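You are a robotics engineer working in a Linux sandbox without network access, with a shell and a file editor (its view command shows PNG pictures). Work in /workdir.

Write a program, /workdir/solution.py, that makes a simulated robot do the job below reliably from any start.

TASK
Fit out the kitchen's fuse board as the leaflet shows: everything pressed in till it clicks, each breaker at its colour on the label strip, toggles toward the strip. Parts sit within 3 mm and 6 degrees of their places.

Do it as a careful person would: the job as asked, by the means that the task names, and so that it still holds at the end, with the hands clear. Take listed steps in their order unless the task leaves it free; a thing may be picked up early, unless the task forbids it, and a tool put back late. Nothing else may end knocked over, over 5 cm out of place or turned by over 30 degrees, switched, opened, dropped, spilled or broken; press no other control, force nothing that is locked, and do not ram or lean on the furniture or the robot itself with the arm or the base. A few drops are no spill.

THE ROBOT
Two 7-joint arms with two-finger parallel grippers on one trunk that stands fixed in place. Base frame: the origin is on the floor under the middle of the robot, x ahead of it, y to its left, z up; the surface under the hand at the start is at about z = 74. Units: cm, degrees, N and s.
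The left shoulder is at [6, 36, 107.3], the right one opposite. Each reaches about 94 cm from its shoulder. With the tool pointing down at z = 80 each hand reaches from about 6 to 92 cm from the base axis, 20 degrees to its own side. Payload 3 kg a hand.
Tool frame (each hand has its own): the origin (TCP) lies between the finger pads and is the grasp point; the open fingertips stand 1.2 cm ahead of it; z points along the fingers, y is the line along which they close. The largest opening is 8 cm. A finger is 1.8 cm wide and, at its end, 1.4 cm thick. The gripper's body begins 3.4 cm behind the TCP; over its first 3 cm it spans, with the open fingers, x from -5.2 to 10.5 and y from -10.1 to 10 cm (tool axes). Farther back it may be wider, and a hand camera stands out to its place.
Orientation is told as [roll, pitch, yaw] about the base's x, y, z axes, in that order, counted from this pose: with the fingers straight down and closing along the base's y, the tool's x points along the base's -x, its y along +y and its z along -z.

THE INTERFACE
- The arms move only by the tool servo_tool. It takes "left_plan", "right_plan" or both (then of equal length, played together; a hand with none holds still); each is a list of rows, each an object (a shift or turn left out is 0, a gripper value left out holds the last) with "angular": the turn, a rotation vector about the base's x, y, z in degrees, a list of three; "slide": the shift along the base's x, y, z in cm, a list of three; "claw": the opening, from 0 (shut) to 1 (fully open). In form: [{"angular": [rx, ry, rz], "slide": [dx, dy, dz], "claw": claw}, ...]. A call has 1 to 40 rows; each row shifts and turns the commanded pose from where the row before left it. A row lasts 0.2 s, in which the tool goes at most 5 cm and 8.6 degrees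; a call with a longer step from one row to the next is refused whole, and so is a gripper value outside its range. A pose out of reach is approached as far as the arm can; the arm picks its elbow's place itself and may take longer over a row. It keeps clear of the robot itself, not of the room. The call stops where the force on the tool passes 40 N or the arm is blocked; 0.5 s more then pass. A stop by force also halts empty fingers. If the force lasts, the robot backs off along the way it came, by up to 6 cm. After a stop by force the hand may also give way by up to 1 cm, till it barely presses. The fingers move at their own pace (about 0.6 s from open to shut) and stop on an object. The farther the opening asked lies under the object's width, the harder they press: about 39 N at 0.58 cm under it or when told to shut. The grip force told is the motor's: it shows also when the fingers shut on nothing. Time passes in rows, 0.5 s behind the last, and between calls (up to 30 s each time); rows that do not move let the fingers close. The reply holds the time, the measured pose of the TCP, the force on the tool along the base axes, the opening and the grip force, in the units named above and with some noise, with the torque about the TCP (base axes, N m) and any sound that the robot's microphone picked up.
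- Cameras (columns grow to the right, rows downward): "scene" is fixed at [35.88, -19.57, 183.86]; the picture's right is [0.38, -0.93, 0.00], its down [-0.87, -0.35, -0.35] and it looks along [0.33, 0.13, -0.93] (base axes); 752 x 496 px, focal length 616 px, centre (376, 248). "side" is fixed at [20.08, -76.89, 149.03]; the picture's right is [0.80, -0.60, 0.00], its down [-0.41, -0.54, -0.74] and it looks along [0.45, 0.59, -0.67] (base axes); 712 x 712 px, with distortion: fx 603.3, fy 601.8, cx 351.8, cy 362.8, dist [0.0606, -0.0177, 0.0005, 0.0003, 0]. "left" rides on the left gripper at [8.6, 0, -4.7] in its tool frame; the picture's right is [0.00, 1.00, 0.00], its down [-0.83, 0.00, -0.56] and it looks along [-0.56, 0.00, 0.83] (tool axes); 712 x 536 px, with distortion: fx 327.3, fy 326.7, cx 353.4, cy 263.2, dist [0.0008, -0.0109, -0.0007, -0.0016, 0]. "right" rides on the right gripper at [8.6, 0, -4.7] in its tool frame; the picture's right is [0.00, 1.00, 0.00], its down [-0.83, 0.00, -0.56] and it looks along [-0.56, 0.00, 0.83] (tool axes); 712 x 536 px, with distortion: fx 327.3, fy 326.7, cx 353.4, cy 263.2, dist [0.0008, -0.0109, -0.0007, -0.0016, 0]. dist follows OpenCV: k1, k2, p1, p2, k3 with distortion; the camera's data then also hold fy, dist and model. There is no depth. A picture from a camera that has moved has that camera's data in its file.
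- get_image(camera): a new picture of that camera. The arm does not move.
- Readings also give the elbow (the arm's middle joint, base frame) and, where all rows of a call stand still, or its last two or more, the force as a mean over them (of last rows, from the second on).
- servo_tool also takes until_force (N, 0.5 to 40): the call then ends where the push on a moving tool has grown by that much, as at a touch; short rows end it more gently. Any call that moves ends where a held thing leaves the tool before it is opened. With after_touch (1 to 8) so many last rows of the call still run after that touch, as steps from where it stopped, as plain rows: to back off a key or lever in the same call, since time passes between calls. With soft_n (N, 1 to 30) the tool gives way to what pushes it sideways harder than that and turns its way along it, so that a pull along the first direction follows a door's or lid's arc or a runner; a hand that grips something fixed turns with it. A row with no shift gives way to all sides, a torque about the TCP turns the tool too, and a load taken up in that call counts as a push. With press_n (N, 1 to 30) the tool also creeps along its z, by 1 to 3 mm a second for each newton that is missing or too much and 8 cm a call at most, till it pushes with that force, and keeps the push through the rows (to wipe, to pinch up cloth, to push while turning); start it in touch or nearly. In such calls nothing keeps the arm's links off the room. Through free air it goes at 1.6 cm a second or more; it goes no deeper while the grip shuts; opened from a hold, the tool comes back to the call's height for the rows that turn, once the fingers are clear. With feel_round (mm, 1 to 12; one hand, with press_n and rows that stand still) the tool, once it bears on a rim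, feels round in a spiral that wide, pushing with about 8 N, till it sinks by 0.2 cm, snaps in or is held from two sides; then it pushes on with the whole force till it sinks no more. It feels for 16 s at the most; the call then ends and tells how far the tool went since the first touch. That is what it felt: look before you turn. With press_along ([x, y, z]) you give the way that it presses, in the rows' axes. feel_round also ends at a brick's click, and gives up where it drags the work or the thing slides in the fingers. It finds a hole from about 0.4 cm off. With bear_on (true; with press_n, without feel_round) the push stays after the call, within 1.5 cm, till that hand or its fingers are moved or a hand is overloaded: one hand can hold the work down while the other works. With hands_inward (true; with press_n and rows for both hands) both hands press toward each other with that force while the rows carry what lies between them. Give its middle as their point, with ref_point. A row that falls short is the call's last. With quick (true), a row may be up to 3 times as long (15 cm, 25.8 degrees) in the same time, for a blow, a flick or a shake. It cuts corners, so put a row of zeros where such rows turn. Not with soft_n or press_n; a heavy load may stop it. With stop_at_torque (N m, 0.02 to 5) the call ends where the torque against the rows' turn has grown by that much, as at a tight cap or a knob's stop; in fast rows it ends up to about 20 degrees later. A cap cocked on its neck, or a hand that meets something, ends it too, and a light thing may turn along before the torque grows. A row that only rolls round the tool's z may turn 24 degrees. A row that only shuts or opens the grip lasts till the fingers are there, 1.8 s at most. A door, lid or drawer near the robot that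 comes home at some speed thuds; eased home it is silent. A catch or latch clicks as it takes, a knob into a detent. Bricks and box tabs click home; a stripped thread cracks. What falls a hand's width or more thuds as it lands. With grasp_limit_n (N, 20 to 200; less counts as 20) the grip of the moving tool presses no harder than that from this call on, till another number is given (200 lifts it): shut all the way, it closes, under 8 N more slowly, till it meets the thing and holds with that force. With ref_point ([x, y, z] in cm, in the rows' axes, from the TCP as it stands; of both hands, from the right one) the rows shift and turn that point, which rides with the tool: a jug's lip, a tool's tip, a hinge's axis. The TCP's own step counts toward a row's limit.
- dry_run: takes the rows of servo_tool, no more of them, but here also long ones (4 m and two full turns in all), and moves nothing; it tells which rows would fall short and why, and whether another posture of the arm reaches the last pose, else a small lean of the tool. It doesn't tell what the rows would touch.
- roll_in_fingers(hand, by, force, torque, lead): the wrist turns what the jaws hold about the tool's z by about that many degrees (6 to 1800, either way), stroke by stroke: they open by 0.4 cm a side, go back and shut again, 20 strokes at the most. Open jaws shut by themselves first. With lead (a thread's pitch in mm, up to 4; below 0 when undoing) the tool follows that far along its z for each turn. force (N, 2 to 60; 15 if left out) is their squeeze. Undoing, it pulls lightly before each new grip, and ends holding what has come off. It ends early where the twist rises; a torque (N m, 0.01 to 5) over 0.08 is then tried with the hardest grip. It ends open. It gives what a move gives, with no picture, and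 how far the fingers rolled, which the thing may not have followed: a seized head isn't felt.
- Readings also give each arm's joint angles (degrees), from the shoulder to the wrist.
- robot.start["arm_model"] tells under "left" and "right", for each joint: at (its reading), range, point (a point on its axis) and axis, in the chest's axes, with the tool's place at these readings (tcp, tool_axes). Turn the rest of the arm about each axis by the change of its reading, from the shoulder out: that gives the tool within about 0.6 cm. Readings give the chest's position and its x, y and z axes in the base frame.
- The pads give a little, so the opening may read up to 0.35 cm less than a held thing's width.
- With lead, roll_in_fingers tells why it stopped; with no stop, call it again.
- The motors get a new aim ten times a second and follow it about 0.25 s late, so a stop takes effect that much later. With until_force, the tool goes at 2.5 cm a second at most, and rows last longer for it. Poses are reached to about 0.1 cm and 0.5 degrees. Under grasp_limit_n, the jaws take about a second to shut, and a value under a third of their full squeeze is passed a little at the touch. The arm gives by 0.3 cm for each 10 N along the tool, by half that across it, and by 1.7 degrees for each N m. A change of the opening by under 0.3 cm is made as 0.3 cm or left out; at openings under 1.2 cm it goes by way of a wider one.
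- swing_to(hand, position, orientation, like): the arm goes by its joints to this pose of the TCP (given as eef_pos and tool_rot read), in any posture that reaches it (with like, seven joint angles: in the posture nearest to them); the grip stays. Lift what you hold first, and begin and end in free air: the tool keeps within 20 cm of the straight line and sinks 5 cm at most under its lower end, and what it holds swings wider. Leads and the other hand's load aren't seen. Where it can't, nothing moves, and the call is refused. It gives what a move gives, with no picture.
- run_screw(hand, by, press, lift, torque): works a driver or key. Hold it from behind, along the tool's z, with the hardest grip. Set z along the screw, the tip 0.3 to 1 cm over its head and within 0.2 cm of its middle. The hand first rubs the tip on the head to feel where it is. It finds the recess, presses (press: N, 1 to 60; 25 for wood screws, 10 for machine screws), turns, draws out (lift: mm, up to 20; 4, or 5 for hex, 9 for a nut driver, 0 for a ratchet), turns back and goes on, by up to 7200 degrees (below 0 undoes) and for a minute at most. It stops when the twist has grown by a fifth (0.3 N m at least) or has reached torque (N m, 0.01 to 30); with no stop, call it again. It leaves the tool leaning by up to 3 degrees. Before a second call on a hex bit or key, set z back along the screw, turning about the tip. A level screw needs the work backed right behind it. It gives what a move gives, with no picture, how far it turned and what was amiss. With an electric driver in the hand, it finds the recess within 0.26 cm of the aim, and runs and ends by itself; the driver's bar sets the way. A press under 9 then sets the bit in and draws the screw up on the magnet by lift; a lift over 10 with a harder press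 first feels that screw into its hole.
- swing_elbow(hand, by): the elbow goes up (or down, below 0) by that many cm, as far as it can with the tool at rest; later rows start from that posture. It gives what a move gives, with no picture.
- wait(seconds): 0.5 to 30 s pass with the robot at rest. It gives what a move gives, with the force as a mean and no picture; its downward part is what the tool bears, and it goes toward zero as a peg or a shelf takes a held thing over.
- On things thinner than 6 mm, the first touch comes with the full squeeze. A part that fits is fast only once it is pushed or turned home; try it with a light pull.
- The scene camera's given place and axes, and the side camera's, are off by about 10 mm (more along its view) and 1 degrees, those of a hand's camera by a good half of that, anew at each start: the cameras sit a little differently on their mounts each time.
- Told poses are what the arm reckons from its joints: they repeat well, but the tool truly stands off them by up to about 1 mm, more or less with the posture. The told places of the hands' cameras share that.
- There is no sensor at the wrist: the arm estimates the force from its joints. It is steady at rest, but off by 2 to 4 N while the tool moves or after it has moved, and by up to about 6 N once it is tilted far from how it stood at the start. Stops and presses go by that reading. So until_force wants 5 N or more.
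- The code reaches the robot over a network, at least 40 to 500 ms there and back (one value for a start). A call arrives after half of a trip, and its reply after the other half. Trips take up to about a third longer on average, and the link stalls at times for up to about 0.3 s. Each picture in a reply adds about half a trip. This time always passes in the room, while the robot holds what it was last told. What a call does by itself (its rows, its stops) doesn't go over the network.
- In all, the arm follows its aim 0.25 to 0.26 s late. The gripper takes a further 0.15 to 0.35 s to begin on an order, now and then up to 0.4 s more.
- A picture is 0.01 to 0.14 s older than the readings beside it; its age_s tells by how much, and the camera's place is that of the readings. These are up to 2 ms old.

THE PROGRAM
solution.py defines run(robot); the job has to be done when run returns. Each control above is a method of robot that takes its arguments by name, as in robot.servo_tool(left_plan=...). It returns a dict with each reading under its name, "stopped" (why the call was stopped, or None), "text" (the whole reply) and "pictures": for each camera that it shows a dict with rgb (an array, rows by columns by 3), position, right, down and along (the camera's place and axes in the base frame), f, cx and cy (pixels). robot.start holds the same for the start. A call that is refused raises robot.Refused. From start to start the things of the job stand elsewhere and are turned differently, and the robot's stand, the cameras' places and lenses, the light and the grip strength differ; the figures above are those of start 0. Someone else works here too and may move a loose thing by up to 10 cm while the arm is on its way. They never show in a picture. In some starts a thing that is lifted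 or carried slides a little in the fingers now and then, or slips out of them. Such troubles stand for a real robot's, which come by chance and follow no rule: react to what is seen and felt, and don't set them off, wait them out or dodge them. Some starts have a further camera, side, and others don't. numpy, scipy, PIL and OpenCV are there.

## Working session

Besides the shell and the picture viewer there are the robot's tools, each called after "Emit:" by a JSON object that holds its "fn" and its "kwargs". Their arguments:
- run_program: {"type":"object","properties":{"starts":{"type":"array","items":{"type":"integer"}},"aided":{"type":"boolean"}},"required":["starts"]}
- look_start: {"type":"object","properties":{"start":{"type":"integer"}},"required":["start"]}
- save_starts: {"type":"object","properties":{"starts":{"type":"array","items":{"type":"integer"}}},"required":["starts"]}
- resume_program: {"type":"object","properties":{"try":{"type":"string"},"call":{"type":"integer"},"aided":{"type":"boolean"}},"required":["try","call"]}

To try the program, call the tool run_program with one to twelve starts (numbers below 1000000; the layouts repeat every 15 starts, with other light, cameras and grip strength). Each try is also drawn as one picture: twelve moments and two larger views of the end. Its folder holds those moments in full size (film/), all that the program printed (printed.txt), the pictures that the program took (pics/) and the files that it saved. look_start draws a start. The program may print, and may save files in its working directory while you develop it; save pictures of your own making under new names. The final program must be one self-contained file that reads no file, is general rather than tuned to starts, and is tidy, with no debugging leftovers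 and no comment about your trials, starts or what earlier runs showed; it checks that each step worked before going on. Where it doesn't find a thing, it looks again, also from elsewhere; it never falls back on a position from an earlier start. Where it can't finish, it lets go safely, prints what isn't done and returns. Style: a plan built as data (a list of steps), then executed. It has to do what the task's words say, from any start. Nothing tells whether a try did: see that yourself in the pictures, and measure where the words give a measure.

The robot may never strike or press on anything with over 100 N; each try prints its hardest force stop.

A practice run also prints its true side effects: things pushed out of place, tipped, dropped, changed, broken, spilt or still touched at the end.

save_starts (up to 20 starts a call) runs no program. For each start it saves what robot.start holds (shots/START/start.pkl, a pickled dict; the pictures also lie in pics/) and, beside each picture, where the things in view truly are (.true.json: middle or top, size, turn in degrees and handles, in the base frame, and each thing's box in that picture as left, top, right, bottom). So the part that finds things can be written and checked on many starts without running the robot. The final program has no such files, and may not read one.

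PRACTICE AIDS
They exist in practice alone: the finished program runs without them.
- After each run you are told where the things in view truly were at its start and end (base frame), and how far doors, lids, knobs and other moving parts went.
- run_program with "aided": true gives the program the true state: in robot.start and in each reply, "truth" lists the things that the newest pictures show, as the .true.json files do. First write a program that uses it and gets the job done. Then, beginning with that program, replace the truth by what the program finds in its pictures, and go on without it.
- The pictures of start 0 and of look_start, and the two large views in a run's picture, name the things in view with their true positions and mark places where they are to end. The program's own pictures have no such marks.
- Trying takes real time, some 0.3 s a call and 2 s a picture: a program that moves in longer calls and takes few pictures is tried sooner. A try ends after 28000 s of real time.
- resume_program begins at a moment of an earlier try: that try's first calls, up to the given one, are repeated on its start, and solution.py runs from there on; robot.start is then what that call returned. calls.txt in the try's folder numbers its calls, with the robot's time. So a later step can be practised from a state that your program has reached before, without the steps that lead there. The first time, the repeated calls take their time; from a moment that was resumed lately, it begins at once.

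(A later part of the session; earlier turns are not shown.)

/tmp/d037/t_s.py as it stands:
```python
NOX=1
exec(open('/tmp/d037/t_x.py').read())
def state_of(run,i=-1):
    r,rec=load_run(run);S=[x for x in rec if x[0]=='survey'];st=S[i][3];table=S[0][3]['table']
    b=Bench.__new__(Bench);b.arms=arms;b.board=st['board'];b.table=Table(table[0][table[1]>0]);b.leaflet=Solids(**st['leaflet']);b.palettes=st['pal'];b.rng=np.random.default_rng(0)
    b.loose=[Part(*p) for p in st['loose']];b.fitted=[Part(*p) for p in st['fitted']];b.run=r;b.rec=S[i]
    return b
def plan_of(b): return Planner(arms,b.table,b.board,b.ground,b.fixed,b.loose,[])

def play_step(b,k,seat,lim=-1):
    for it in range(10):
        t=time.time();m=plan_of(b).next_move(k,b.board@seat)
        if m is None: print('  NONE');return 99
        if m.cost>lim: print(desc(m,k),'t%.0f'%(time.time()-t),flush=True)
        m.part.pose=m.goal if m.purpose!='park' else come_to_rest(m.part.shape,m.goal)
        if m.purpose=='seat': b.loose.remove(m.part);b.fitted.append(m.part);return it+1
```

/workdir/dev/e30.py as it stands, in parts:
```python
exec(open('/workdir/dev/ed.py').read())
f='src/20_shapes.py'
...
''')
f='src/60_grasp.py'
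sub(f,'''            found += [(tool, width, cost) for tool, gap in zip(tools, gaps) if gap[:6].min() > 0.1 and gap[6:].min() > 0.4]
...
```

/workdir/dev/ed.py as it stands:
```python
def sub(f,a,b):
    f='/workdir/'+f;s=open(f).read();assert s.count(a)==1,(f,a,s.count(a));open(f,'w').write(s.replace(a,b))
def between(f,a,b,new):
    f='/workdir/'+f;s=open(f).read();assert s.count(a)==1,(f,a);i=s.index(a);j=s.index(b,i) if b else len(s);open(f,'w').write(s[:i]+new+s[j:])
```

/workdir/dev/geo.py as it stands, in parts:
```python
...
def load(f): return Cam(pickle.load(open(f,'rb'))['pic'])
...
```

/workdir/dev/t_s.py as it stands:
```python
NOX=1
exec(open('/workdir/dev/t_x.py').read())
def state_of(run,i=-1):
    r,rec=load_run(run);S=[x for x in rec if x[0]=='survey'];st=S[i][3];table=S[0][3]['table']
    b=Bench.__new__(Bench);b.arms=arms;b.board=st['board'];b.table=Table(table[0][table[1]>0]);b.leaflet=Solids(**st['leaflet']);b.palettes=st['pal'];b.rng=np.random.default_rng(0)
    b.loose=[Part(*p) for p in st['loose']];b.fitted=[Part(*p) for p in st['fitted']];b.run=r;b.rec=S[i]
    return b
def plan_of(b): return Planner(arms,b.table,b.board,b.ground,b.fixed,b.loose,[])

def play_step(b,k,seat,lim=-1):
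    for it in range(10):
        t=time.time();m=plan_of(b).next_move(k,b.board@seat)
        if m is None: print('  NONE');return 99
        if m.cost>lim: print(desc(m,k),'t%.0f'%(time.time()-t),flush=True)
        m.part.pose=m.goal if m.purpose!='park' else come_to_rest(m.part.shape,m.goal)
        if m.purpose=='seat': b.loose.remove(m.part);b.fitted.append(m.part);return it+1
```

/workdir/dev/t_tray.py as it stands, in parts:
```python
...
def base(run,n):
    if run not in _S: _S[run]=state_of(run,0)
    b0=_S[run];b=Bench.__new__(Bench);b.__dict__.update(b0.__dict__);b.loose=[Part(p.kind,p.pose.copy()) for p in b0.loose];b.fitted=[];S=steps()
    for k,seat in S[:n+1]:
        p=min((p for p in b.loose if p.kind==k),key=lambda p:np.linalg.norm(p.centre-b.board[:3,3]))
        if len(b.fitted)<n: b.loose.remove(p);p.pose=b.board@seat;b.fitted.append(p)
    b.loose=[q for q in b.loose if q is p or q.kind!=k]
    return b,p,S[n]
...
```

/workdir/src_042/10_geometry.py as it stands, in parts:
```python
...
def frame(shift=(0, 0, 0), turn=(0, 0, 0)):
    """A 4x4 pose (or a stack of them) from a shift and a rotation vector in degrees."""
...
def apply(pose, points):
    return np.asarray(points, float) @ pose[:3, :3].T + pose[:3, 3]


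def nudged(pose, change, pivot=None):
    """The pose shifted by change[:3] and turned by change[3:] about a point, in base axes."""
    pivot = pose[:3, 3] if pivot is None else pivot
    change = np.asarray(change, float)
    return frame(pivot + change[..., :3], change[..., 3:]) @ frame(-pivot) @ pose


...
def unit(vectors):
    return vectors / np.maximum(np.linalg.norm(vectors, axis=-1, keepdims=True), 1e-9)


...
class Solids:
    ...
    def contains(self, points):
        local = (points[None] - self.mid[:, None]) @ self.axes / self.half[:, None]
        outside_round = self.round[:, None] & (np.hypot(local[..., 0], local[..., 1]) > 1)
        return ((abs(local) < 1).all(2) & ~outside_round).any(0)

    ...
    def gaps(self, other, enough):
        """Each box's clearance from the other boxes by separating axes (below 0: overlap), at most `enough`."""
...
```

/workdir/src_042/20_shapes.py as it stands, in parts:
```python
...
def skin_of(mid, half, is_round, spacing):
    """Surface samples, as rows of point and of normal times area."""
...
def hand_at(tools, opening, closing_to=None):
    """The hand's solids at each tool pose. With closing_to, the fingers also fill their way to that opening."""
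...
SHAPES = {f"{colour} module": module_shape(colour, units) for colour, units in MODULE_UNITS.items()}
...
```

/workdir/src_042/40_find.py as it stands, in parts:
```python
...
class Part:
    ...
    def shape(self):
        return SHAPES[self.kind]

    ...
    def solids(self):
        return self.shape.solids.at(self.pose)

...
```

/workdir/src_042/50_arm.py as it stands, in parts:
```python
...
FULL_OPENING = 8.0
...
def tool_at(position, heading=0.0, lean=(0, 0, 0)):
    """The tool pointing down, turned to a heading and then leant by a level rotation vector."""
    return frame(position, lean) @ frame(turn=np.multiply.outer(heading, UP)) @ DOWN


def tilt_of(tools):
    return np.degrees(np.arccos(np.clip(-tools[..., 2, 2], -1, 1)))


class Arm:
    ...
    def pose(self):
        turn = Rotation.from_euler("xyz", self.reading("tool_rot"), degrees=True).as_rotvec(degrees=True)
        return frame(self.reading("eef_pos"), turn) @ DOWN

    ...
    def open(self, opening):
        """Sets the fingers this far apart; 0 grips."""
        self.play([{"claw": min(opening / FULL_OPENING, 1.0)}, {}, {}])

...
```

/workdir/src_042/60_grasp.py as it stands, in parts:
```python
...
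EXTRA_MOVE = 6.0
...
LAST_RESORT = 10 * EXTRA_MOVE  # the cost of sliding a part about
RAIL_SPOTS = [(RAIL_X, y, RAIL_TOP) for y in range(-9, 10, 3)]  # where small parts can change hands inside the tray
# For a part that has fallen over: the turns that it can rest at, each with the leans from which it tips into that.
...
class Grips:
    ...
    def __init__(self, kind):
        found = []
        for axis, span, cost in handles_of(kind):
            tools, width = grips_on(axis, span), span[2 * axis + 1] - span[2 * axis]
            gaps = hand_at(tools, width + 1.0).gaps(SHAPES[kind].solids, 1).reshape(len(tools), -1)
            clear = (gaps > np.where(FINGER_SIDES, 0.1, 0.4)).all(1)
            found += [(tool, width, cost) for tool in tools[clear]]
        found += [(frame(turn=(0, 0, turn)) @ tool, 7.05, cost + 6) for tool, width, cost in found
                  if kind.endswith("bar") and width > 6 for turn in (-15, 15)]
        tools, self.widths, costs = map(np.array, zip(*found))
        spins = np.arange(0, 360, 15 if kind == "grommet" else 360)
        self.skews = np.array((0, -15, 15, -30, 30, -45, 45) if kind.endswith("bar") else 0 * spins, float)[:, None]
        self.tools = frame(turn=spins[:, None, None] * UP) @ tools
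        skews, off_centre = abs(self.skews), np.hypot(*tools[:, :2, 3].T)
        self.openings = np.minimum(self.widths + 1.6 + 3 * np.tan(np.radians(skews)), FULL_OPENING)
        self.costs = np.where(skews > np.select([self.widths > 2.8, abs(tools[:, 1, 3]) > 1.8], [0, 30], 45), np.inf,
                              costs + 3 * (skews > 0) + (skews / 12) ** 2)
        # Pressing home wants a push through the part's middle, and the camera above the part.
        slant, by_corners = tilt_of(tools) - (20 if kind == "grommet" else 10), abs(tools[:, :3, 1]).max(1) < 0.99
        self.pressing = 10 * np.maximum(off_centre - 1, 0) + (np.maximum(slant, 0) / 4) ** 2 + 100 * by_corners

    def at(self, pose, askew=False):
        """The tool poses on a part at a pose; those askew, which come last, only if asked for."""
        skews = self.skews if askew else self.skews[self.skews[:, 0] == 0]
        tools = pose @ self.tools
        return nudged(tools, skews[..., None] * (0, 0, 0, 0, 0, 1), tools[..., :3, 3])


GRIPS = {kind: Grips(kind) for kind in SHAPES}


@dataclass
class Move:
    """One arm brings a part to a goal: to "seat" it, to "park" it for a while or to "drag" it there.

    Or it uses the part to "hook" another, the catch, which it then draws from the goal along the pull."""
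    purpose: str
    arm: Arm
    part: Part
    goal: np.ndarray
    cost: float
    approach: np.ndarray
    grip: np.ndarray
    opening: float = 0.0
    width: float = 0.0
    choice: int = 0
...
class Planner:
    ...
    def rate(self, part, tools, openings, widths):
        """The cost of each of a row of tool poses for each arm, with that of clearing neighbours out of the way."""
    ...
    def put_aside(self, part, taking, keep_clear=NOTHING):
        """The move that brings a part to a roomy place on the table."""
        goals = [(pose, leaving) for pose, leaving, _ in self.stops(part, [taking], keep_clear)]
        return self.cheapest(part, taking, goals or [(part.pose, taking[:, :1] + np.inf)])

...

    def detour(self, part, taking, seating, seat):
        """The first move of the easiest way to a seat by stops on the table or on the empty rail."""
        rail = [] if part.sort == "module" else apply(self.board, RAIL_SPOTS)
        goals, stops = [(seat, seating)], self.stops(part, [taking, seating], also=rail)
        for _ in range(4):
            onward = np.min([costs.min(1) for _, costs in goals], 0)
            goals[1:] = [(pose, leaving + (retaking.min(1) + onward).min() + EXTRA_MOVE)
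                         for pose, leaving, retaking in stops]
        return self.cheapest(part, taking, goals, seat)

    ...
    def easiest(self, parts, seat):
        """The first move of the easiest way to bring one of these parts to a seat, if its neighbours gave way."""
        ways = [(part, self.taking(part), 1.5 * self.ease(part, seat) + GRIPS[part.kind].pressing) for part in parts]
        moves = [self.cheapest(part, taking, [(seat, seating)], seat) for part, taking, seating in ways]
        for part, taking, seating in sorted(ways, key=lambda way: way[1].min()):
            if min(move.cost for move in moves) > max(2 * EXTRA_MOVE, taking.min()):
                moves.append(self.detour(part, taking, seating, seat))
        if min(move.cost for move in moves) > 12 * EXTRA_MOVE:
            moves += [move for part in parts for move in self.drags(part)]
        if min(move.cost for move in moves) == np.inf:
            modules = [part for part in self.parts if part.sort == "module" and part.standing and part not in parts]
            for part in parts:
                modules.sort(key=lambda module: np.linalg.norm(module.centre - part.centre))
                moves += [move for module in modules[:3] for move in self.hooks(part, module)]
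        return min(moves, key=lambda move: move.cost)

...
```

View /workdir/v/a.png

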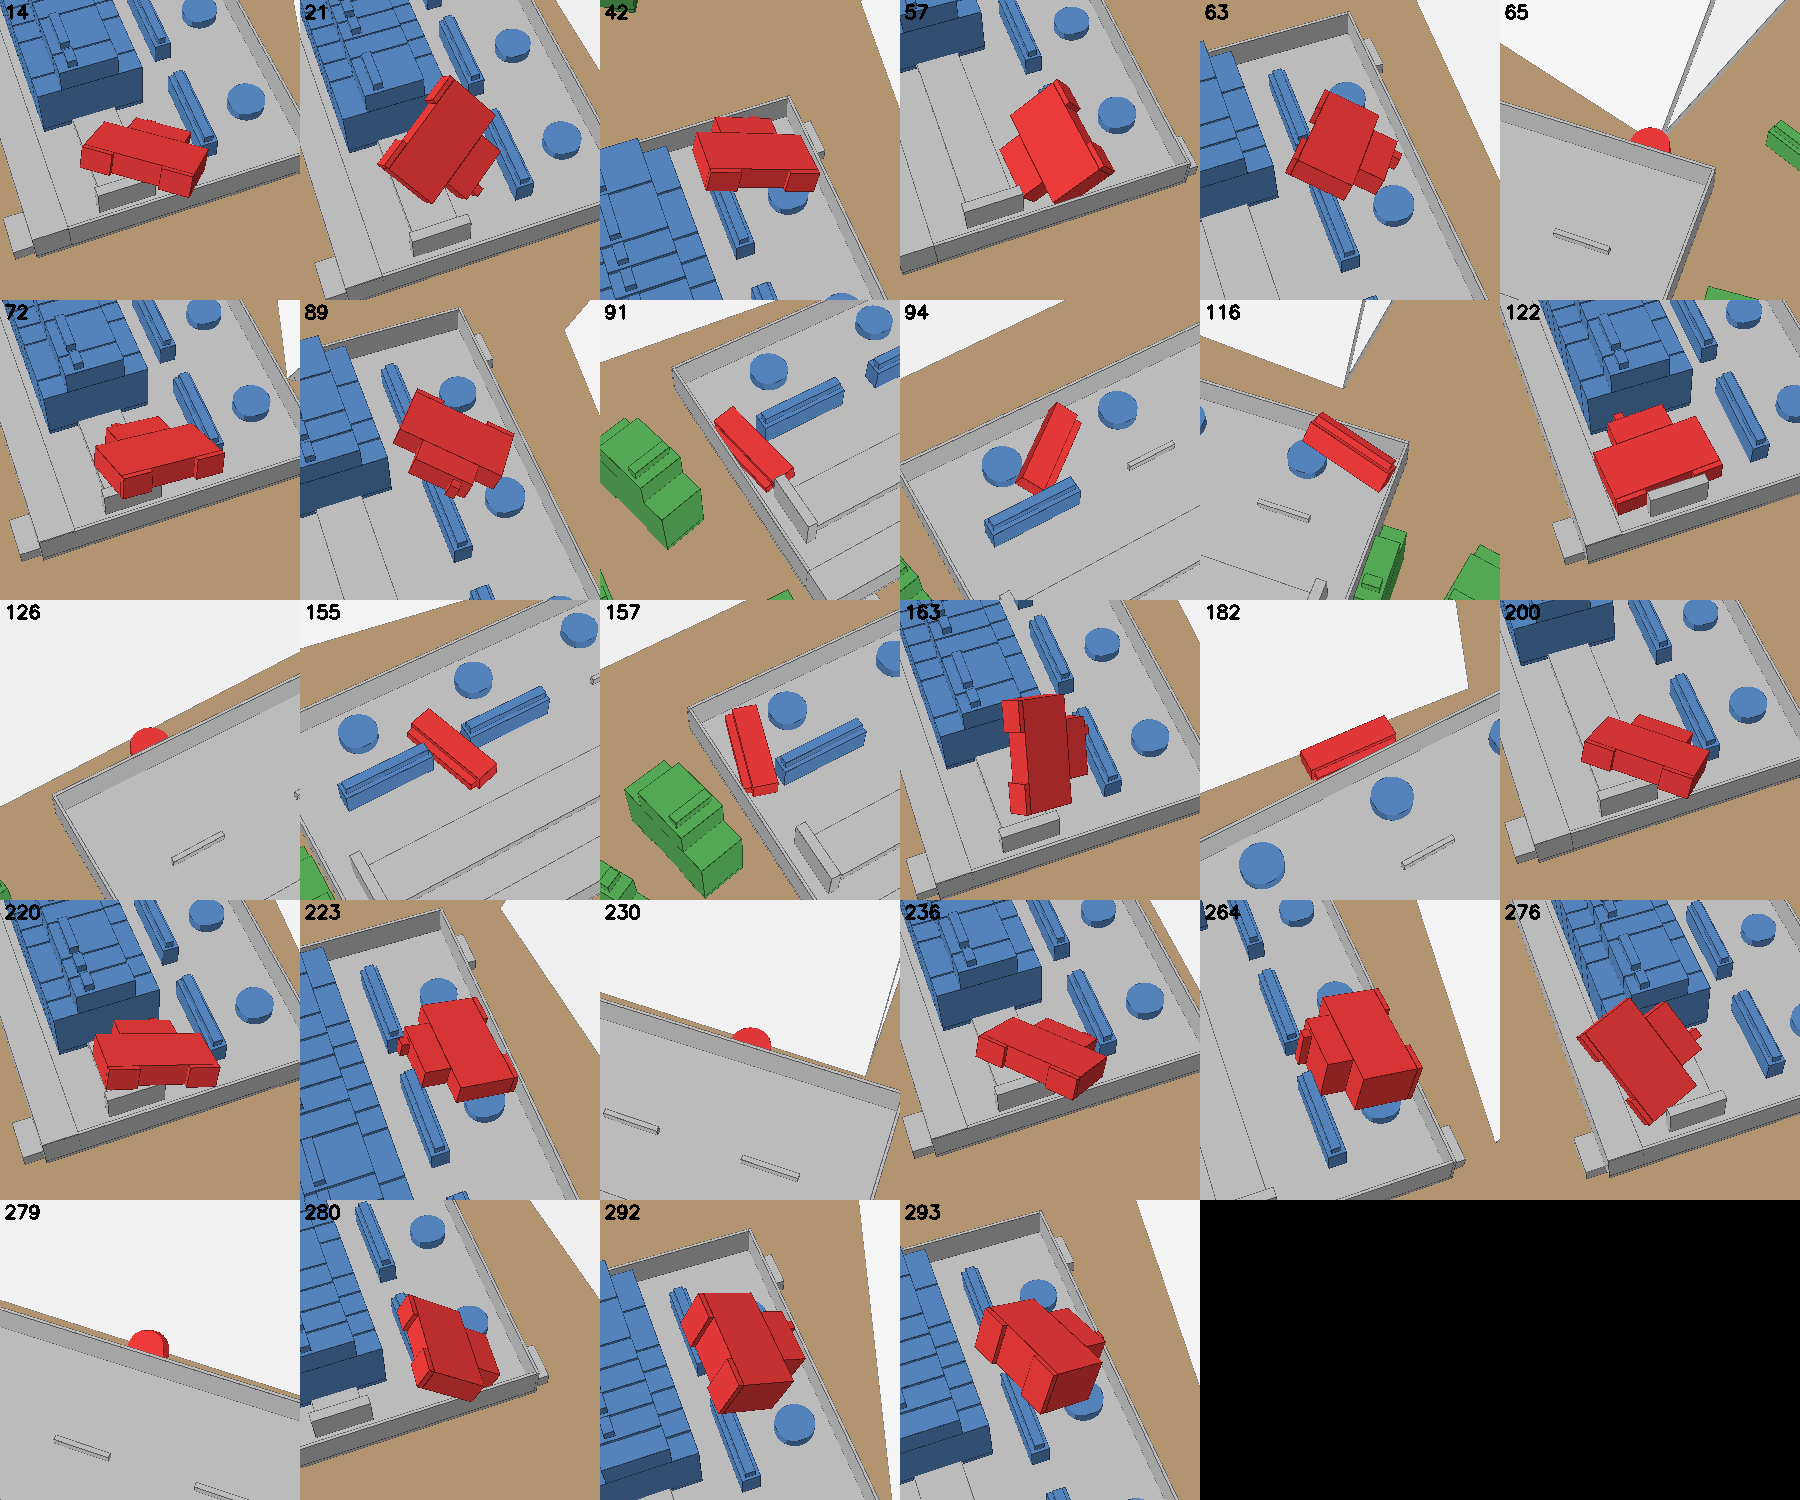

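```bash
cd /workdir; export OMP_NUM_THREADS=1; cat > dev/t_pinch.py <<'E'
import sys
ids=eval(sys.argv[1]);sys.argv[1]='x'
exec(open('/workdir/dev/t_tray.py').read())
D=pickle.load(open('/workdir/dev/tr.pk','rb'))
def skin(shape):
    s=np.concatenate([skin_of(*x,0.3) for x in zip(shape.solids.mid,shape.solids.half,shape.solids.round)])
    return s[~shape.solids.contains(s[:,0]+.05*unit(s[:,1]))]
def pinches(pl,p,N=40000,cone=.8,depth=.4):
    rng=np.random.default_rng(0);S=skin(p.shape);P=apply(p.pose,S[:,0]);Nn=unit(S[:,1])@p.pose[:3,:3].T
    T=tool_at(P[rng.integers(len(P),size=N)],rng.uniform(0,360,N))@frame(turn=rng.uniform(-1,1,(N,3))*(30,50,0))@frame(rng.uniform((-.8,0,-.8),(.8,0,.3),(N,3)))
    out=[]
    for T_ in np.array_split(T,N//1000):
        L=(P-T_[:,None,:3,3])@T_[:,:3,:3];n=np.einsum('pi,ti->tp',Nn,T_[:,:3,1])
        pad=(abs(L[...,0])<.9)&(abs(L[...,2]-.15)<1.05);core=(abs(L[...,0])<.9-.15)&(L[...,2]<1.2-depth)&(L[...,2]>-.9)
        hi,lo=np.where(pad,L[...,1],-99).max(1),np.where(pad,L[...,1],99).min(1)
        a=core&(n>cone)&(L[...,1]>hi[:,None]-.3);b=core&(n<-cone)&(L[...,1]<lo[:,None]+.3)
        ca=(L*a[...,None]).sum(1)/(a.sum(1)[:,None]+1e-9);cb=(L*b[...,None]).sum(1)/(b.sum(1)[:,None]+1e-9)
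        ok=a.any(1)&b.any(1)&(hi-lo<7.3)&(abs(unit(ca-cb)[:,1])>.9)
        q=np.minimum((n*a).sum(1)/(a.sum(1)+1e-9),(-n*b).sum(1)/(b.sum(1)+1e-9))
        out+=list(zip(T_[ok]@frame(((hi+lo)/2)[ok,None]*(0,1,0)),(hi-lo)[ok],q[ok]))
    T,w,q=map(np.array,zip(*out));op=np.minimum(w+1.0,8)
    ok=hand_at(T,op).gaps(p.solids,1).reshape(len(T),-1).min(1)>.1;T,w,q,op=T[ok],w[ok],q[ok],op[ok]
    c=pl.rate(p,T,op,w);return T,w,q,c
for s in ids:
    run,n,T=D[s];b,p,_=base(run,n);p.pose=T;t=time.time();T,w,q,c=pinches(plan_of(b),p);k=np.isfinite(c.min(0));i=(c.min(0)+20*(1-q)).argmin()
    print(s,p.kind,len(T),'feasible',k.sum(),'square',(k&(q>.97)).sum(),*(['best c%.1f w%.1f q%.2f tilt%.0f'%(c.min(0)[i],w[i],q[i],tilt_of(T[i])),(np.linalg.inv(p.pose)@T[i])[:3,3].round(1),(np.linalg.inv(p.pose)@T[i])[:3,1].round(2)] if k.any() else []),'t%.1f'%(time.time()-t),flush=True)
E
python3 dev/t_pinch.py "[$(cat /tmp/none)][::2]" > /tmp/a & python3 dev/t_pinch.py "[$(cat /tmp/none)][1::2]" > /tmp/b; wait; sort -n /tmp/a /tmp/b; grep -h -i "board" runs/043_start1241/*.txt | grep -v '^board' | head -5 | cut -c1-300; ls runs/043_start1241 | head -20
```

```text
14 purple module 2125 feasible 17 square 0 best c0.3 w2.5 q0.94 tilt15 [ 3.2  0.  -0.3] [-0.94  0.2  -0.27] t11.1
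21 purple module 1975 feasible 14 square 0 best c1.9 w2.6 q0.93 tilt36 [-3.1  0.3  0. ] [ 0.93 -0.11 -0.34] t11.3
42 purple module 2829 feasible 12 square 4 best c0.8 w4.8 q0.99 tilt19 [4.  1.2 2.2] [-0.15 -0.05 -0.99] t9.7
57 white module 2242 feasible 78 square 2 best c0.3 w2.6 q0.95 tilt15 [-3.1  0.1 -0.4] [ 0.95  0.24 -0.22] t9.6
63 orange module 2967 feasible 30 square 8 best c0.4 w6.5 q0.98 tilt16 [ 1.5 -1.3  3.3] [-0.18  0.08 -0.98] t9.4
65 grommet 7059 feasible 0 square 0 t2.3
72 purple module 2579 feasible 59 square 10 best c0.9 w6.4 q0.97 tilt5 [-1.  -0.9  5.7] [ 0.97 -0.23  0.07] t10.2
89 orange module 3326 feasible 74 square 35 best c0.2 w7.0 q0.99 tilt8 [ 2.4 -1.   3.4] [-0.15  0.07  0.99] t9.4
91 blue bar 12380 feasible 0 square 0 t6.9
94 blue bar 9230 feasible 0 square 0 t5.2
116 green bar 8458 feasible 0 square 0 t4.5
122 purple module 3588 feasible 0 square 0 t10.2
126 grommet 7192 feasible 0 square 0 t2.0
155 blue bar 13002 feasible 21 square 12 best c0.4 w2.6 q1.00 tilt6 [-1.   3.   1.3] [0.09 0.03 1.  ] t6.0
157 blue bar 13002 feasible 0 square 0 t7.7
163 purple module 2948 feasible 270 square 36 best c0.5 w4.9 q0.97 tilt20 [-3.3 -0.9  2.1] [ 0.1   0.21 -0.97] t11.6
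182 green bar 13014 feasible 0 square 0 t4.0
200 white module 2374 feasible 47 square 3 best c0.4 w5.0 q0.97 tilt18 [3.1 0.8 2.1] [0.11 0.24 0.97] t9.5
220 orange module 2527 feasible 7 square 0 best c0.2 w2.5 q0.94 tilt15 [ 3.3  0.9 -0.2] [ 0.94 -0.22  0.27] t9.8
223 orange module 3394 feasible 1 square 1 best c2.5 w6.5 q0.99 tilt11 [-1.   1.3  5.7] [-0.99 -0.07 -0.13] t9.4
230 grommet 7243 feasible 0 square 0 t2.3
236 purple module 2126 feasible 97 square 1 best c0.7 w4.9 q0.96 tilt17 [-4.2  0.1  2.2] [ 0.08 -0.25 -0.96] t9.5
264 black module 2455 feasible 296 square 94 best c0.1 w4.5 q1.00 tilt11 [-0.   1.6  7.4] [-1.    0.01 -0.01] t12.6
276 purple module 3035 feasible 66 square 18 best c0.3 w6.8 q0.99 tilt10 [1.  1.  3.3] [ 0.11 -0.07 -0.99] t9.4
279 grommet 6847 feasible 0 square 0 t2.1
280 white module 2247 feasible 119 square 1 best c0.5 w4.9 q0.93 tilt16 [-4.4 -0.2  2.3] [ 0.15 -0.34 -0.93] t10.4
292 black module 1556 feasible 34 square 2 best c1.5 w6.6 q0.99 tilt30 [ 1.  -2.   5.5] [ 0.99  0.02 -0.15] t12.9
293 black module 1692 feasible 46 square 5 best c1.4 w6.6 q0.98 tilt13 [-1.   2.3  5.1] [-0.98 -0.08 -0.16] t11.4
calls.txt
film
film.png
log.txt
pics
printed.txt
rec.pk
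solution.py
```

```bash
cd /workdir; export OMP_NUM_THREADS=1; cat dev/ed.py; python3 - <<'E'
exec(open('/workdir/dev/ed.py').read())
sub('src/60_grasp.py','''    def detour(self, part, taking, seating, seat):''','''    def pinch(self, part):
        """The move that puts aside a part which leaves no room for a proper grip, taking it askew or by an edge."""
        grips, rng = GRIPS[part.kind], np.random.default_rng(0)
        choices = rng.choice(np.flatnonzero((part.pose @ grips.tools[0])[:, 2, 2] < -0.4), 20000)
        shifts, skews = rng.uniform(((-1.5, 0, -1.2), (-20, 0, -20)), ((1.5, 0, 0), (20, 0, 20)), (20000, 2, 3)).T.T.swapaxes(0, 1)
        held, widths = grips.tools[0, choices] @ frame(shifts), grips.widths[choices]
        pads = (PAD * (1, 0, 1) + np.multiply.outer(widths / 2 - 0.1, PAD * (0, 1, 0))) @ held[:, :3, :3].swapaxes(1, 2)
        bearing = part.shape.solids.contains((pads + held[:, None, :3, 3]).reshape(-1, 3)).reshape(len(held), 2, -1)
        bearing, tools = bearing.all(1).mean(1), part.pose @ held @ frame(turn=skews)
        openings = np.minimum(widths + 1.4, FULL_OPENING)
        live = np.flatnonzero(bearing > 0.24)
        live = live[hand_at(tools[live], openings[live]).gaps(part.solids, 1).reshape(len(live), -1).min(1) > 0.2]
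        costs = np.full((len(self.arms), len(tools)), np.inf)
        costs[:, live] = self.rate(part, tools[live], openings[live], widths[live])
        costs += 2 * EXTRA_MOVE + 2 / (bearing + 1e-3) + (skews ** 2).sum(1) / 100
        taking = np.full((len(self.arms), *grips.costs.shape), np.inf)
        np.minimum.at(taking[:, 0].T, choices, costs.T)
        move = self.put_aside(part, taking)
        best = np.where(choices == move.choice, costs[self.arms.index(move.arm)], np.inf).argmin()
        grip = np.linalg.inv(part.pose) @ tools[best]
        return replace(move, approach=grip, grip=held[best], opening=openings[best])

    def detour(self, part, taking, seating, seat):''')
sub('src/60_grasp.py','''        if min(move.cost for move in moves) > 12 * EXTRA_MOVE:
''','''        if min(move.cost for move in moves) > 12 * EXTRA_MOVE:
            moves += [self.pinch(part) for part in parts if not part.standing]
''')
sub('src/60_grasp.py','''RAIL_SPOTS =''','''PAD = np.array(list(itertools.product((-1, 1), (-0.7, -0.25, 0.25, 0.7), (-0.6, -0.2, 0.2, 0.6, 1))))[:, (1, 0, 2)]
RAIL_SPOTS =''')
E
sed -i 's#D=pickle.load(open(sys.argv\[2\],.rb.))#D=pickle.load(open(sys.argv[2],"rb"))#' dev/t_tray.py
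python3 dev/t_tray.py plan dev/tr.pk "[$(cat /tmp/none)][::2]" > /tmp/a 2>&1 & python3 dev/t_tray.py plan dev/tr.pk "[$(cat /tmp/none)][1::2]" > /tmp/b 2>&1; wait; sort -n /tmp/a /tmp/b
```

```text
def sub(f,a,b):
    f='/workdir/'+f;s=open(f).read();assert s.count(a)==1,(f,a,s.count(a));open(f,'w').write(s.replace(a,b))
def between(f,a,b,new):
    f='/workdir/'+f;s=open(f).read();assert s.count(a)==1,(f,a);i=s.index(a);j=s.index(b,i) if b else len(s);open(f,'w').write(s[:i]+new+s[j:])
14 034_start107 15 purple module [ -0.9 -12.9   4. ] up [ 0.03 -0.86 -0.51] take inf NONE t16
21 034_start1204 14 purple module [-0.7 -9.4  4.5] up [ 0.24  0.77 -0.59] take inf NONE t14
42 034_start106 14 purple module [ 6.5 13.4  3.9] up [ 0.3   0.9  -0.31] take inf   purple module: r (81,-7) w4.6/6.0 o3.8 12/9/68.8 -> park[68.  8.] up90 30/0/61.0 c22.7 t10
57 029_start105 12 white module [  1.8 -12.5   4.1] up [ 0.   -0.83 -0.55] take inf   white module: r (79,-29) w4.6/6.0 o3.2 18/85/58.0 -> park[ 85. -41.] up90 0/90/69.1 c20.5 t7
63 037_start111 10 orange module [6.5 4.5 3.7] up [ 0.28 -0.92 -0.28] take inf   orange module: r (79,-10) w4.6/6.0 o3.5 14/30/66.3 -> park[ 65. -64.] up90 30/30/54.5 c25.0 t6
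65 034_start107 0 grommet [ 12.5 -11.7   1. ] up [ 0.13 -0.07  0.99] take inf NONE t51
72 029_start104 15 purple module [ -1.3 -12.6   4.1] up [-0.25 -0.9  -0.36] take inf   purple module: r (74,-33) w4.6/6.0 o3.7 49/21/47.9 -> park[ 78. -43.] up90 25/90/60.9 c22.9 t8
89 029_start102 10 orange module [5.3 3.8 4.4] up [ 0.3  -0.93  0.22] take inf   orange module: r white module(76,-55) w4.5/6.1 o0.3 0/101/64.0 -> park[ 73. -63.] up0 0/0/63.0 c0.2 t9
91 037_start116 5 blue bar [ 2.4 15.   2.3] up [-0.99 -0.   -0.15] take inf NONE t25
94 029_start105 4 blue bar [7.4 6.4 2.5] up [-0.89  0.   -0.46] take inf NONE t34
116 034_start108 3 green bar [  9.2 -13.1   3.4] up [-0.47  0.14  0.87] take inf NONE t30
122 029_start102 15 purple module [ -4.1 -10.8   3.2] up [-0. -1. -0.] take inf NONE t9
126 034_start1204 0 grommet [12.4  8.6  0.8] up [-0.01  0.    1.  ] take inf NONE t6
155 034_start106 5 blue bar [3.4 4.9 2.2] up [-1.    0.   -0.01] take inf   blue bar: r (79,-13) w7.0/8.0 o1.3 10/-72/69.4 -> park[ 76. -63.] up90 10/90/66.0 c21.7 t34
157 029_start105 4 blue bar [ 6.4 14.3  2.2] up [-1.   -0.   -0.01] take inf NONE t38
163 037_start111 15 purple module [ -0.2 -10.2   5.1] up [-0.64 -0.57 -0.51] take inf   purple module: r (72,-28) w4.6/6.0 o4.0 28/-68/68.6 -> park[ 83. -40.] up90 25/90/66.0 c19.9 t8
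182 037_start116 3 green bar [13.7  0.1  0.7] up [ 1.  0. -0.] take inf NONE t29
200 029_start105 12 white module [ -0.9 -12.5   4. ] up [ 0.01  0.86 -0.5 ] take inf   white module: r (72,-32) w4.6/6.0 o3.3 19/-36/63.2 -> park[ 85. -42.] up90 0/60/67.7 c19.0 t9
220 037_start116 16 orange module [ -1.4 -12.3   4.1] up [ 0.25  0.89 -0.39] take inf NONE t12
223 034_start110 16 orange module [7.  4.1 3.6] up [0.09 0.97 0.23] take inf NONE t10
230 028_start98 0 grommet [12.4 -5.4  0.8] up [-0.  0.  1.] take inf NONE t7
236 028_start98 15 purple module [ -0.8 -13.    4. ] up [-0.12  0.85 -0.51] take inf   purple module: r (72,-32) w4.6/6.0 o3.1 30/108/68.9 -> park[ 72. -59.] up90 0/0/59.8 c23.1 t7
264 034_start106 7 black module [ 7.1 -6.4  4.5] up [0.1  0.97 0.22] take inf   black module: r (86,-23) w4.5/5.9 o0.8 37/182/57.7 -> park[ 82. -40.] up0 40/0/57.3 c19.4 t6
276 037_start114 15 purple module [ -5.4 -10.2   5.3] up [0.54 0.83 0.14] take inf   purple module: r (66,-28) w6.2/7.6 o1.5 34/-68/56.9 -> park[ 74. -45.] up90 0/60/57.5 c20.1 t9
279 028_start98 0 grommet [12.8 -1.5  1.2] up [0.35 0.54 0.76] take inf NONE t44
280 034_start110 18 white module [  5.4 -13.3   4.5] up [-0.24  0.79 -0.56] take inf   white module: r (78,-30) w1.7/3.1 o2.6 57/126/60.6 -> park[ 80. -40.] up90 20/89/65.6 c21.4 t8
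292 029_start104 13 black module [6.8 5.6 4.5] up [-0.02 -0.89 -0.45] take inf   black module: r (79,-11) w4.6/6.0 o3.9 31/81/70.7 -> park[ 78. -42.] up90 30/60/62.6 c23.9 t7
293 034_start106 13 black module [6.8 3.3 4.7] up [-0.15  0.89 -0.44] take inf NONE t15
```

```bash
cd /workdir; export OMP_NUM_THREADS=1; python3 - <<'E'
exec(open('/workdir/dev/ed.py').read())
between('src/60_grasp.py','    def pinch(self, part):','    def detour(','''    def pinch(self, part):
        """The move that puts aside a part which leaves no room for a proper grip, taking it askew or by an edge."""
        grips = GRIPS[part.kind]
        choices, held, askew, openings, own = grips.pinches(part.pose)
        costs = self.rate(part, part.pose @ askew, openings, grips.widths[choices]) + own + 2 * EXTRA_MOVE
        taking = np.full((len(self.arms), *grips.costs.shape), np.inf)
        np.minimum.at(taking[:, 0].T, choices, costs.T)
        move = self.put_aside(part, taking)
        best = np.where(choices == move.choice, costs[self.arms.index(move.arm)], np.inf).argmin()
        return replace(move, approach=askew[best], grip=held[best], opening=openings[best])

''')
sub('src/60_grasp.py','''        return nudged(tools, skews[..., None] * (0, 0, 0, 0, 0, 1), tools[..., :3, 3])
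''','''        return nudged(tools, skews[..., None] * (0, 0, 0, 0, 0, 1), tools[..., :3, 3])

    def pinches(self, pose, count=80000):
        """Makeshift holds on a part at a pose: which grip each strays from, the tool's pose once the jaws have
        straightened the part and before that, the opening and the cost."""
        rng = np.random.default_rng(0)
        choices = rng.choice(np.flatnonzero((pose @ self.tools[0])[:, 2, 2] < 0), count)
        held, widths = self.tools[0, choices] @ frame(rng.uniform((-1.5, 0, -1.2), (1.5, 0, 0), (count, 3))), self.widths[choices]
        skews = rng.uniform((-1, 0, -1), (1, 0, 1), (count, 3)) * np.where(widths < 2.8, 45, 25)[:, None]
        askew, skew = held @ frame(turn=skews), np.linalg.norm(skews, axis=1)
        openings = np.minimum(widths + 1.0 + rng.uniform(0, 4, count) * np.sin(np.radians(skew)), FULL_OPENING)
        live = np.flatnonzero(tilt_of(pose @ askew) < 55)
        pads = PADS * (1, 0, 1) + np.multiply.outer(widths[live] / 2 - 0.1, PADS * (0, 1, 0))
        pads = pads @ held[live, :3, :3].swapaxes(1, 2) + held[live, None, :3, 3]
        bearing = np.zeros(count)
        bearing[live] = self.solids.contains(pads.reshape(-1, 3)).reshape(len(live), 2, -1).all(1).mean(1)
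        live = np.flatnonzero(bearing > 0.24)[:15000]
        live = live[hand_at(askew[live], openings[live]).gaps(self.solids, 1).reshape(len(live), -1).min(1) > 0.2]
        return choices[live], held[live], askew[live], openings[live], 2 / bearing[live] + (skew[live] / 12) ** 2
''')
sub('src/60_grasp.py','''        found = []
        for axis''','''        self.solids, found = SHAPES[kind].solids, []
        for axis''')
sub('src/60_grasp.py','''gaps(SHAPES[kind].solids, 1).reshape(len(tools), -1)''','''gaps(self.solids, 1).reshape(len(tools), -1)''')
between('src/60_grasp.py','PAD = np','RAIL_SPOTS =','''PADS = np.array([(x, side, z) for side in (-1, 1) for x in (-0.7, -0.25, 0.25, 0.7) for z in (-0.6, -0.2, 0.2, 0.6, 1)])
''')
E
echo 14,21,91,94,116,122,157,220,223,293,72,280,182,264 > /tmp/n2
python3 dev/t_tray.py plan dev/tr.pk "[$(cat /tmp/n2)][::2]" > /tmp/a 2>&1 & python3 dev/t_tray.py plan dev/tr.pk "[$(cat /tmp/n2)][1::2]" > /tmp/b 2>&1; wait; sort -n /tmp/a /tmp/b; cat dev/t_slips.py
```

```text
14 034_start107 15 purple module [ -0.9 -12.9   4. ] up [ 0.03 -0.86 -0.51] take inf   purple module: r (72,-32) w6.2/8.0 o1.4 14/148/63.5 -> park[ 71. -42.] up90 0/59/60.4 c21.9 t8
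21 034_start1204 14 purple module [-0.7 -9.4  4.5] up [ 0.24  0.77 -0.59] take inf   purple module: r (72,-24) w4.6/6.7 o3.0 26/46/54.7 -> park[ 71. -42.] up90 5/60/58.2 c24.1 t8
72 029_start104 15 purple module [ -1.3 -12.6   4.1] up [-0.25 -0.9  -0.36] take inf   purple module: r (74,-33) w4.6/6.5 o2.8 10/7/61.0 -> park[ 76. -47.] up90 5/30/58.1 c21.1 t10
91 037_start116 5 blue bar [ 2.4 15.   2.3] up [-0.99 -0.   -0.15] take inf NONE t26
94 029_start105 4 blue bar [7.4 6.4 2.5] up [-0.89  0.   -0.46] take inf NONE t37
116 034_start108 3 green bar [  9.2 -13.1   3.4] up [-0.47  0.14  0.87] take inf NONE t33
122 029_start102 15 purple module [ -4.1 -10.8   3.2] up [-0. -1. -0.] take inf NONE t9
157 029_start105 4 blue bar [ 6.4 14.3  2.2] up [-1.   -0.   -0.01] take inf NONE t39
182 037_start116 3 green bar [13.7  0.1  0.7] up [ 1.  0. -0.] take inf NONE t32
220 037_start116 16 orange module [ -1.4 -12.3   4.1] up [ 0.25  0.89 -0.39] take inf   orange module: r (73,-33) w4.6/6.8 o3.2 5/-1/63.1 -> park[ 76. -45.] up90 15/60/60.1 c24.6 t8
223 034_start110 16 orange module [7.  4.1 3.6] up [0.09 0.97 0.23] take inf NONE t11
264 034_start106 7 black module [ 7.1 -6.4  4.5] up [0.1  0.97 0.22] take inf   black module: r (86,-23) w4.5/5.8 o1.0 17/179/61.2 -> park[ 71. -61.] up90 30/-89/69.4 c18.6 t7
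280 034_start110 18 white module [  5.4 -13.3   4.5] up [-0.24  0.79 -0.56] take inf   white module: r (78,-30) w1.7/2.9 o3.0 51/124/60.1 -> park[ 80. -40.] up90 25/89/65.7 c20.9 t8
293 034_start106 13 black module [6.8 3.3 4.7] up [-0.15  0.89 -0.44] take inf   black module: r (79,-14) w4.6/6.6 o3.7 3/-70/70.0 -> park[ 76. -64.] up90 5/90/63.8 c22.9 t10
import glob,re,sys
for f in sorted(f for a in sys.argv[1:] for f in glob.glob('/workdir/runs/%s*/log.txt'%a)):
    L=open(f).read().split('\n');n=sum(l.startswith('MOVE') for l in L);print(f[14:-8],n,'moves')
    for i,l in enumerate(L):
        if 'left the tool' in l:
            mv=next(x for x in L[i::-1] if x.startswith('MOVE'));m=re.search(r': (\w+) ([\w ]+?) \[\s*([-\d.]+)\s+([-\d.]+).*w([\d.]+)/',mv)
            nx=next((x for x in L[i:] if x.startswith(('parts','MOVE'))),'');ins=[x for x in L[i:L.index(nx,i)] if 'INSPECT' in x and 'None' not in x.split('->')[1][:6]]
            print('   ',m.group(2),'w'+m.group(5),'from',m.group(3),m.group(4),'row',re.search(r'row (\d+)',l[l.index('stopped'):]).group(1),'of',re.search(r' n(\d+)',l).group(1),'at',re.search(r'\[[^]]*\]',l).group(0),'thud'*('thud' in l),'->',re.sub(r'\s+',' ',ins[-1].split('->')[1].split('q0')[0]) if ins else re.search(r'missing \[[^]]*\]',nx+'missing []').group(0))
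```

```bash
cd /workdir; python3 dev/t_slips.py 029 033 034 036 037 038 039 041 042 043 2>&1 | grep -v moves | sed 's/row.*at//' | sort | cut -c1-170
```

```text
    black module w4.5 from 59.92 6.31  [68.88, 5.95, 83.11]  ->  [67.81 5.77 77.64] up[-0. 0. 1.] 
    black module w4.5 from 60.19 1.88  [71.17, 0.54, 91.0]  ->  [70.58 7.71 76.77] up[-0. -0.95 0.31] 
    black module w4.5 from 62.48 4.07  [71.06, 6.8, 83.81]  ->  [69.9 7.91 77.64] up[-0. 0. 1.] q1.07 [('black trip switch', [69.9, 7.9, 77.6], 0)]
    black module w4.5 from 73.23 -39.01  [73.1, -33.96, 86.13]  ->  [ 73.1 -39.43 77.64] up[-0. 0. 1.] 
    black module w4.5 from 73.7 -41.3  [77.24, -37.92, 86.37]  ->  [ 73.72 -41.28 77.64] up[-0. 0. 1.] 
    black module w4.5 from 77.97 -41.91  [77.96, -35.08, 86.29]  ->  [ 78.68 -41.26 77.64] up[-0. 0. 1.] 
    blue bar w1.4 from 58.99 -16.5  [78.53, -26.9, 81.43]  ->  [ 77.31 -26.24 76.8 ] up[0. 0. 1.] q1.07 [('blue neutral bar', [77.3, -26.3, 76.7], 0)]
    blue bar w1.4 from 82.01 6.69  [77.33, -0.68, 81.7]  ->  [ 74.2 -40.58 77.28] up[ 0.01 -0.03 1. ] 
    blue bar w1.4 from 85.83 5.68  [84.44, 4.1, 82.19]  ->  [85.13 5.74 75.25] up[0. 0. 1.] 
    blue bar w7.0 from 85.91 6.18  [80.62, 0.09, 82.16]  ->  [81.89 4.18 74.69] up[1. 0. 0.] q1.01 [('blue neutral bar', [81.8, 4.2, 74.7], 90)]
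    blue module w4.5 from 62.91 19.34  [68.45, 12.93, 86.68]  ->  [62.77 29. 77.3 ] up[-0. 0. 1.] 
    green bar w1.4 from 84.34 -37.64  [83.44, -32.87, 82.36]  ->  [ 83.51 -37.55 75.25] up[0. 0. 1.] 
    green bar w1.4 from 90.7 -39.83  [78.81, -30.24, 82.62]  ->  [ 84.14 -31.63 77.79] up[-0.89 0.45 0.01] q1.01 [('green earth bar', [84.1, -31.6, 77.7], 89)]
    green bar w7.0 from 71.5 -22.96  [72.31, -21.11, 80.25]  ->  [ 72.02 -22.02 77.55] up[0. 0. 1.] 
    green bar w7.0 from 75.5 -64.46  [76.05, -54.86, 85.07] thud ->  [ 71.95 -62.14 74.69] up[-1. -0. -0.] q1.04 [('green earth bar', [71.8, -62.3, 74.7], 90)]
    green module w4.5 from 60.62 -40.14  [68.77, -40.36, 82.44]  ->  [70.57 7.73 76.77] up[-0. -0.95 0.31] 
    green module w4.5 from 64.97 11.95  [65.03, 10.65, 91.03]  ->  [64.35 9.31 74.85] up[-0. 1. 0.] 
    green module w4.5 from 65. 11.98  [66.98, -0.58, 91.01] thud ->  [77.75 3.52 76.88] up[-0.46 0.86 -0.23] 
    green module w4.5 from 68. 8.97  [73.15, 3.14, 86.32]  ->  [69.79 5.51 74.85] up[-0. 1. 0.] 
    green module w4.5 from 68.49 7.46  [72.27, 3.44, 86.42]  ->  [69.91 4.7 74.85] up[-0. 1. 0.] 
    green module w4.5 from 68.58 7.55  [70.89, 4.62, 85.59]  ->  [68.57 7.42 77.64] up[-0. 0. 1.] q1.06 [('green breaker', [68.5, 7.4, 77.6], 0)]
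    green module w4.5 from 69.74 8.34  [70.81, 4.13, 84.89]  ->  [69.96 8.06 77.64] up[-0. 0. 1.] 
    green module w4.5 from 73.16 17.83  [70.66, 13.33, 82.22]  ->  [62.77 29.01 77.3 ] up[-0. -0. 1.] 
    green module w4.5 from 74.58 17.14  [71.51, 12.37, 82.34]  ->  [74.34 16.95 77.64] up[-0. -0. 1.] 
    green module w4.5 from 80.49 -49.54  [80.23, -39.72, 85.95]  ->  [ 80.13 -44.26 77.63] up[-0. -0. 1.] 
    green module w4.6 from 69.79 5.51  [68.71, 16.4, 78.53]  ->  [70.39 11.5 74.85] up[-0. 1. 0.] 
    grommet w3.0 from 55.18 -12.78  [83.21, -26.79, 82.0]  ->  [ 80.31 -24.03 76.38] up[ 0. -0. -1.] q1.18 [('cable grommet', [80.3, -24.0, 76.3], 180)]
    grommet w3.0 from 60.25 -57.82  [80.3, -20.22, 81.42]  ->  [ 78.73 -32.31 76.54] up[-0.35 -0.17 0.92] q1.40 [('cable grommet', [78.7, -32.3, 76.6], 23)]
    grommet w3.0 from 60.47 -7.55  [82.02, -26.14, 82.06]  ->  [ 77.92 -22.8 76.37] up[-0. 0. 1.] q1.65 [('cable grommet', [77.9, -22.7, 76.3], 0)]
    grommet w3.0 from 76.86 25.76  [58.99, -11.93, 82.35]  ->  [ 55.18 -12.78 74.23] up[-0. 0.01 1. ] q1.42 [('cable grommet', [55.2, -12.8, 74.8], 180)]
    grommet w3.0 from 77.37 -60.25  [83.1, -6.99, 81.5]  ->  [ 82.48 -10.71 76.24] up[-0.02 -0.01 1. ] q1.70 [('cable grommet', [82.5, -10.7, 76.3], 0)]
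    grommet w3.0 from 82.48 -10.71  [82.88, -8.69, 81.77]  ->  [82.01 -8.68 76.37] up[-0. 0. 1.] q1.06 [('cable grommet', [82.0, -8.6, 76.3], 0)]
    orange module w4.5 from 61.42 -35.19  [71.5, -21.99, 86.25]  ->  [62.77 28.98 77.3 ] up[-0. 0. 1.] 
    orange module w4.5 from 71.43 -46.66  [79.89, -42.23, 82.11]  ->  [ 79.53 -43.67 77.64] up[-0. 0. 1.] 
    orange module w4.5 from 71.87 12.59  [71.65, -4.6, 91.14] thud ->  [70.75 1.13 77.64] up[-0. 0. 1.] 
    orange module w4.5 from 73.15 -47.96  [66.2, -71.88, 88.56] thud ->  [ 66.19 -71.46 77.63] up[ 0. -0. 1.] 
    orange module w4.5 from 74.68 -47.41  [74.6, -47.66, 90.01]  ->  [ 74.85 -47.39 77.64] up[-0. 0. 1.] 
    orange module w4.5 from 74.77 -47.38  [71.49, -14.89, 91.06] thud ->  [ 81.44 -11.79 77.86] up[ 0.29 -0.92 -0.25] 
    orange module w4.5 from 74.85 -47.39  [74.67, -45.79, 91.06]  ->  [ 79.93 -62.35 74.92] up[ 0.01 1. -0.01] 
    orange module w4.5 from 77.86 12.38  [76.59, 5.44, 83.05]  ->  [62.77 28.98 77.3 ] up[-0. 0. 1.] 
    orange module w4.5 from 77.9 12.5  [72.61, 9.56, 82.33]  ->  [77.93 12.43 77.64] up[-0. 0. 1.] 
    orange module w4.5 from 78.91 14.42  [82.01, 22.56, 82.21]  ->  [82.4 17.17 77.64] up[ 0. -0. 1.] 
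    orange module w4.5 from 78.96 10.65  [66.33, 8.7, 83.07]  ->  [68.77 11.53 74.85] up[ 0. -1. 0.] 
    orange module w4.6 from 81.64 -27.65  [72.28, -61.93, 78.54]  ->  [62.76 28.98 77.3 ] up[-0. 0. 1.] 
    purple module w4.5 from 60.98 -45.88  [71.45, -37.41, 85.93]  ->  [62.77 28.99 77.3 ] up[-0. 0. 1.] 
    purple module w4.5 from 61.5 15.82  [61.54, 15.51, 90.52]  ->  [61.03 15.69 77.64] up[-0. -0. 1.] 
    purple module w4.5 from 62.3 -54.12  [70.01, -46.42, 82.28]  ->  [62.77 29.01 77.3 ] up[ 0. -0. 1.] 
    purple module w4.5 from 62.83 -54.59  [66.19, -43.05, 91.07] thud ->  [ 64.77 -47.87 77.64] up[-0. -0. 1.] 
    purple module w4.5 from 64.27 -46.33  [65.68, -45.32, 88.91]  ->  [ 64.34 -50.25 74.85] up[0. 1. 0.] 
    purple module w4.5 from 70. -50.93  [71.46, -36.39, 86.14]  ->  [ 71.08 -40.98 77.64] up[-0. 0. 1.] q1.05 [('purple breaker', [71.0, -41.1, 77.6], 0)]
    purple module w4.5 from 75.35 27.07  [61.77, 14.68, 89.29]  ->  [61.57 14.74 77.64] up[-0. -0. 1.] 
    red module w4.5 from 73.2 3.19  [73.13, -1.23, 86.59]  ->  [72.79 4.6 77.64] up[-0. 0. 1.] 
    red module w4.5 from 73.25 8.  [73.17, 0.16, 86.42]  ->  [73.2 3.19 77.68] up[0. 0.75 0.66] q1.00 [('red main switch', [73.2, 3.1, 77.7], 48)]
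    red module w4.5 from 77.07 24.11  [76.97, 9.86, 89.26] thud ->  [81.22 16.37 77.64] up[-0. 0. 1.] 
    red module w4.5 from 77.3 4.78  [76.0, -0.43, 86.29]  ->  [77.87 2.53 77.88] up[0. 0.65 0.76] q1.04 [('red main switch', [77.8, 2.5, 77.9], 40)]
    white module w4.5 from 68.51 7.47  [75.1, 0.4, 89.86]  ->  [76.41 1.36 77.26] up[0. 0.01 1. ] 
    white module w4.5 from 73.22 -52.84  [73.25, -53.13, 90.15]  ->  [ 70.14 -51.72 74.85] up[ 0. -1. -0.] 
    white module w4.5 from 74.06 -59.95  [73.58, -59.2, 84.0]  ->  [ 73.63 -59.43 77.3 ] up[-0. 0. 1.] q1.16 []
    white module w4.5 from 77.49 -53.92  [77.55, -47.25, 87.25]  ->  [ 77.83 -51.86 77.3 ] up[-0. -0. 1.] q1.14 []
```

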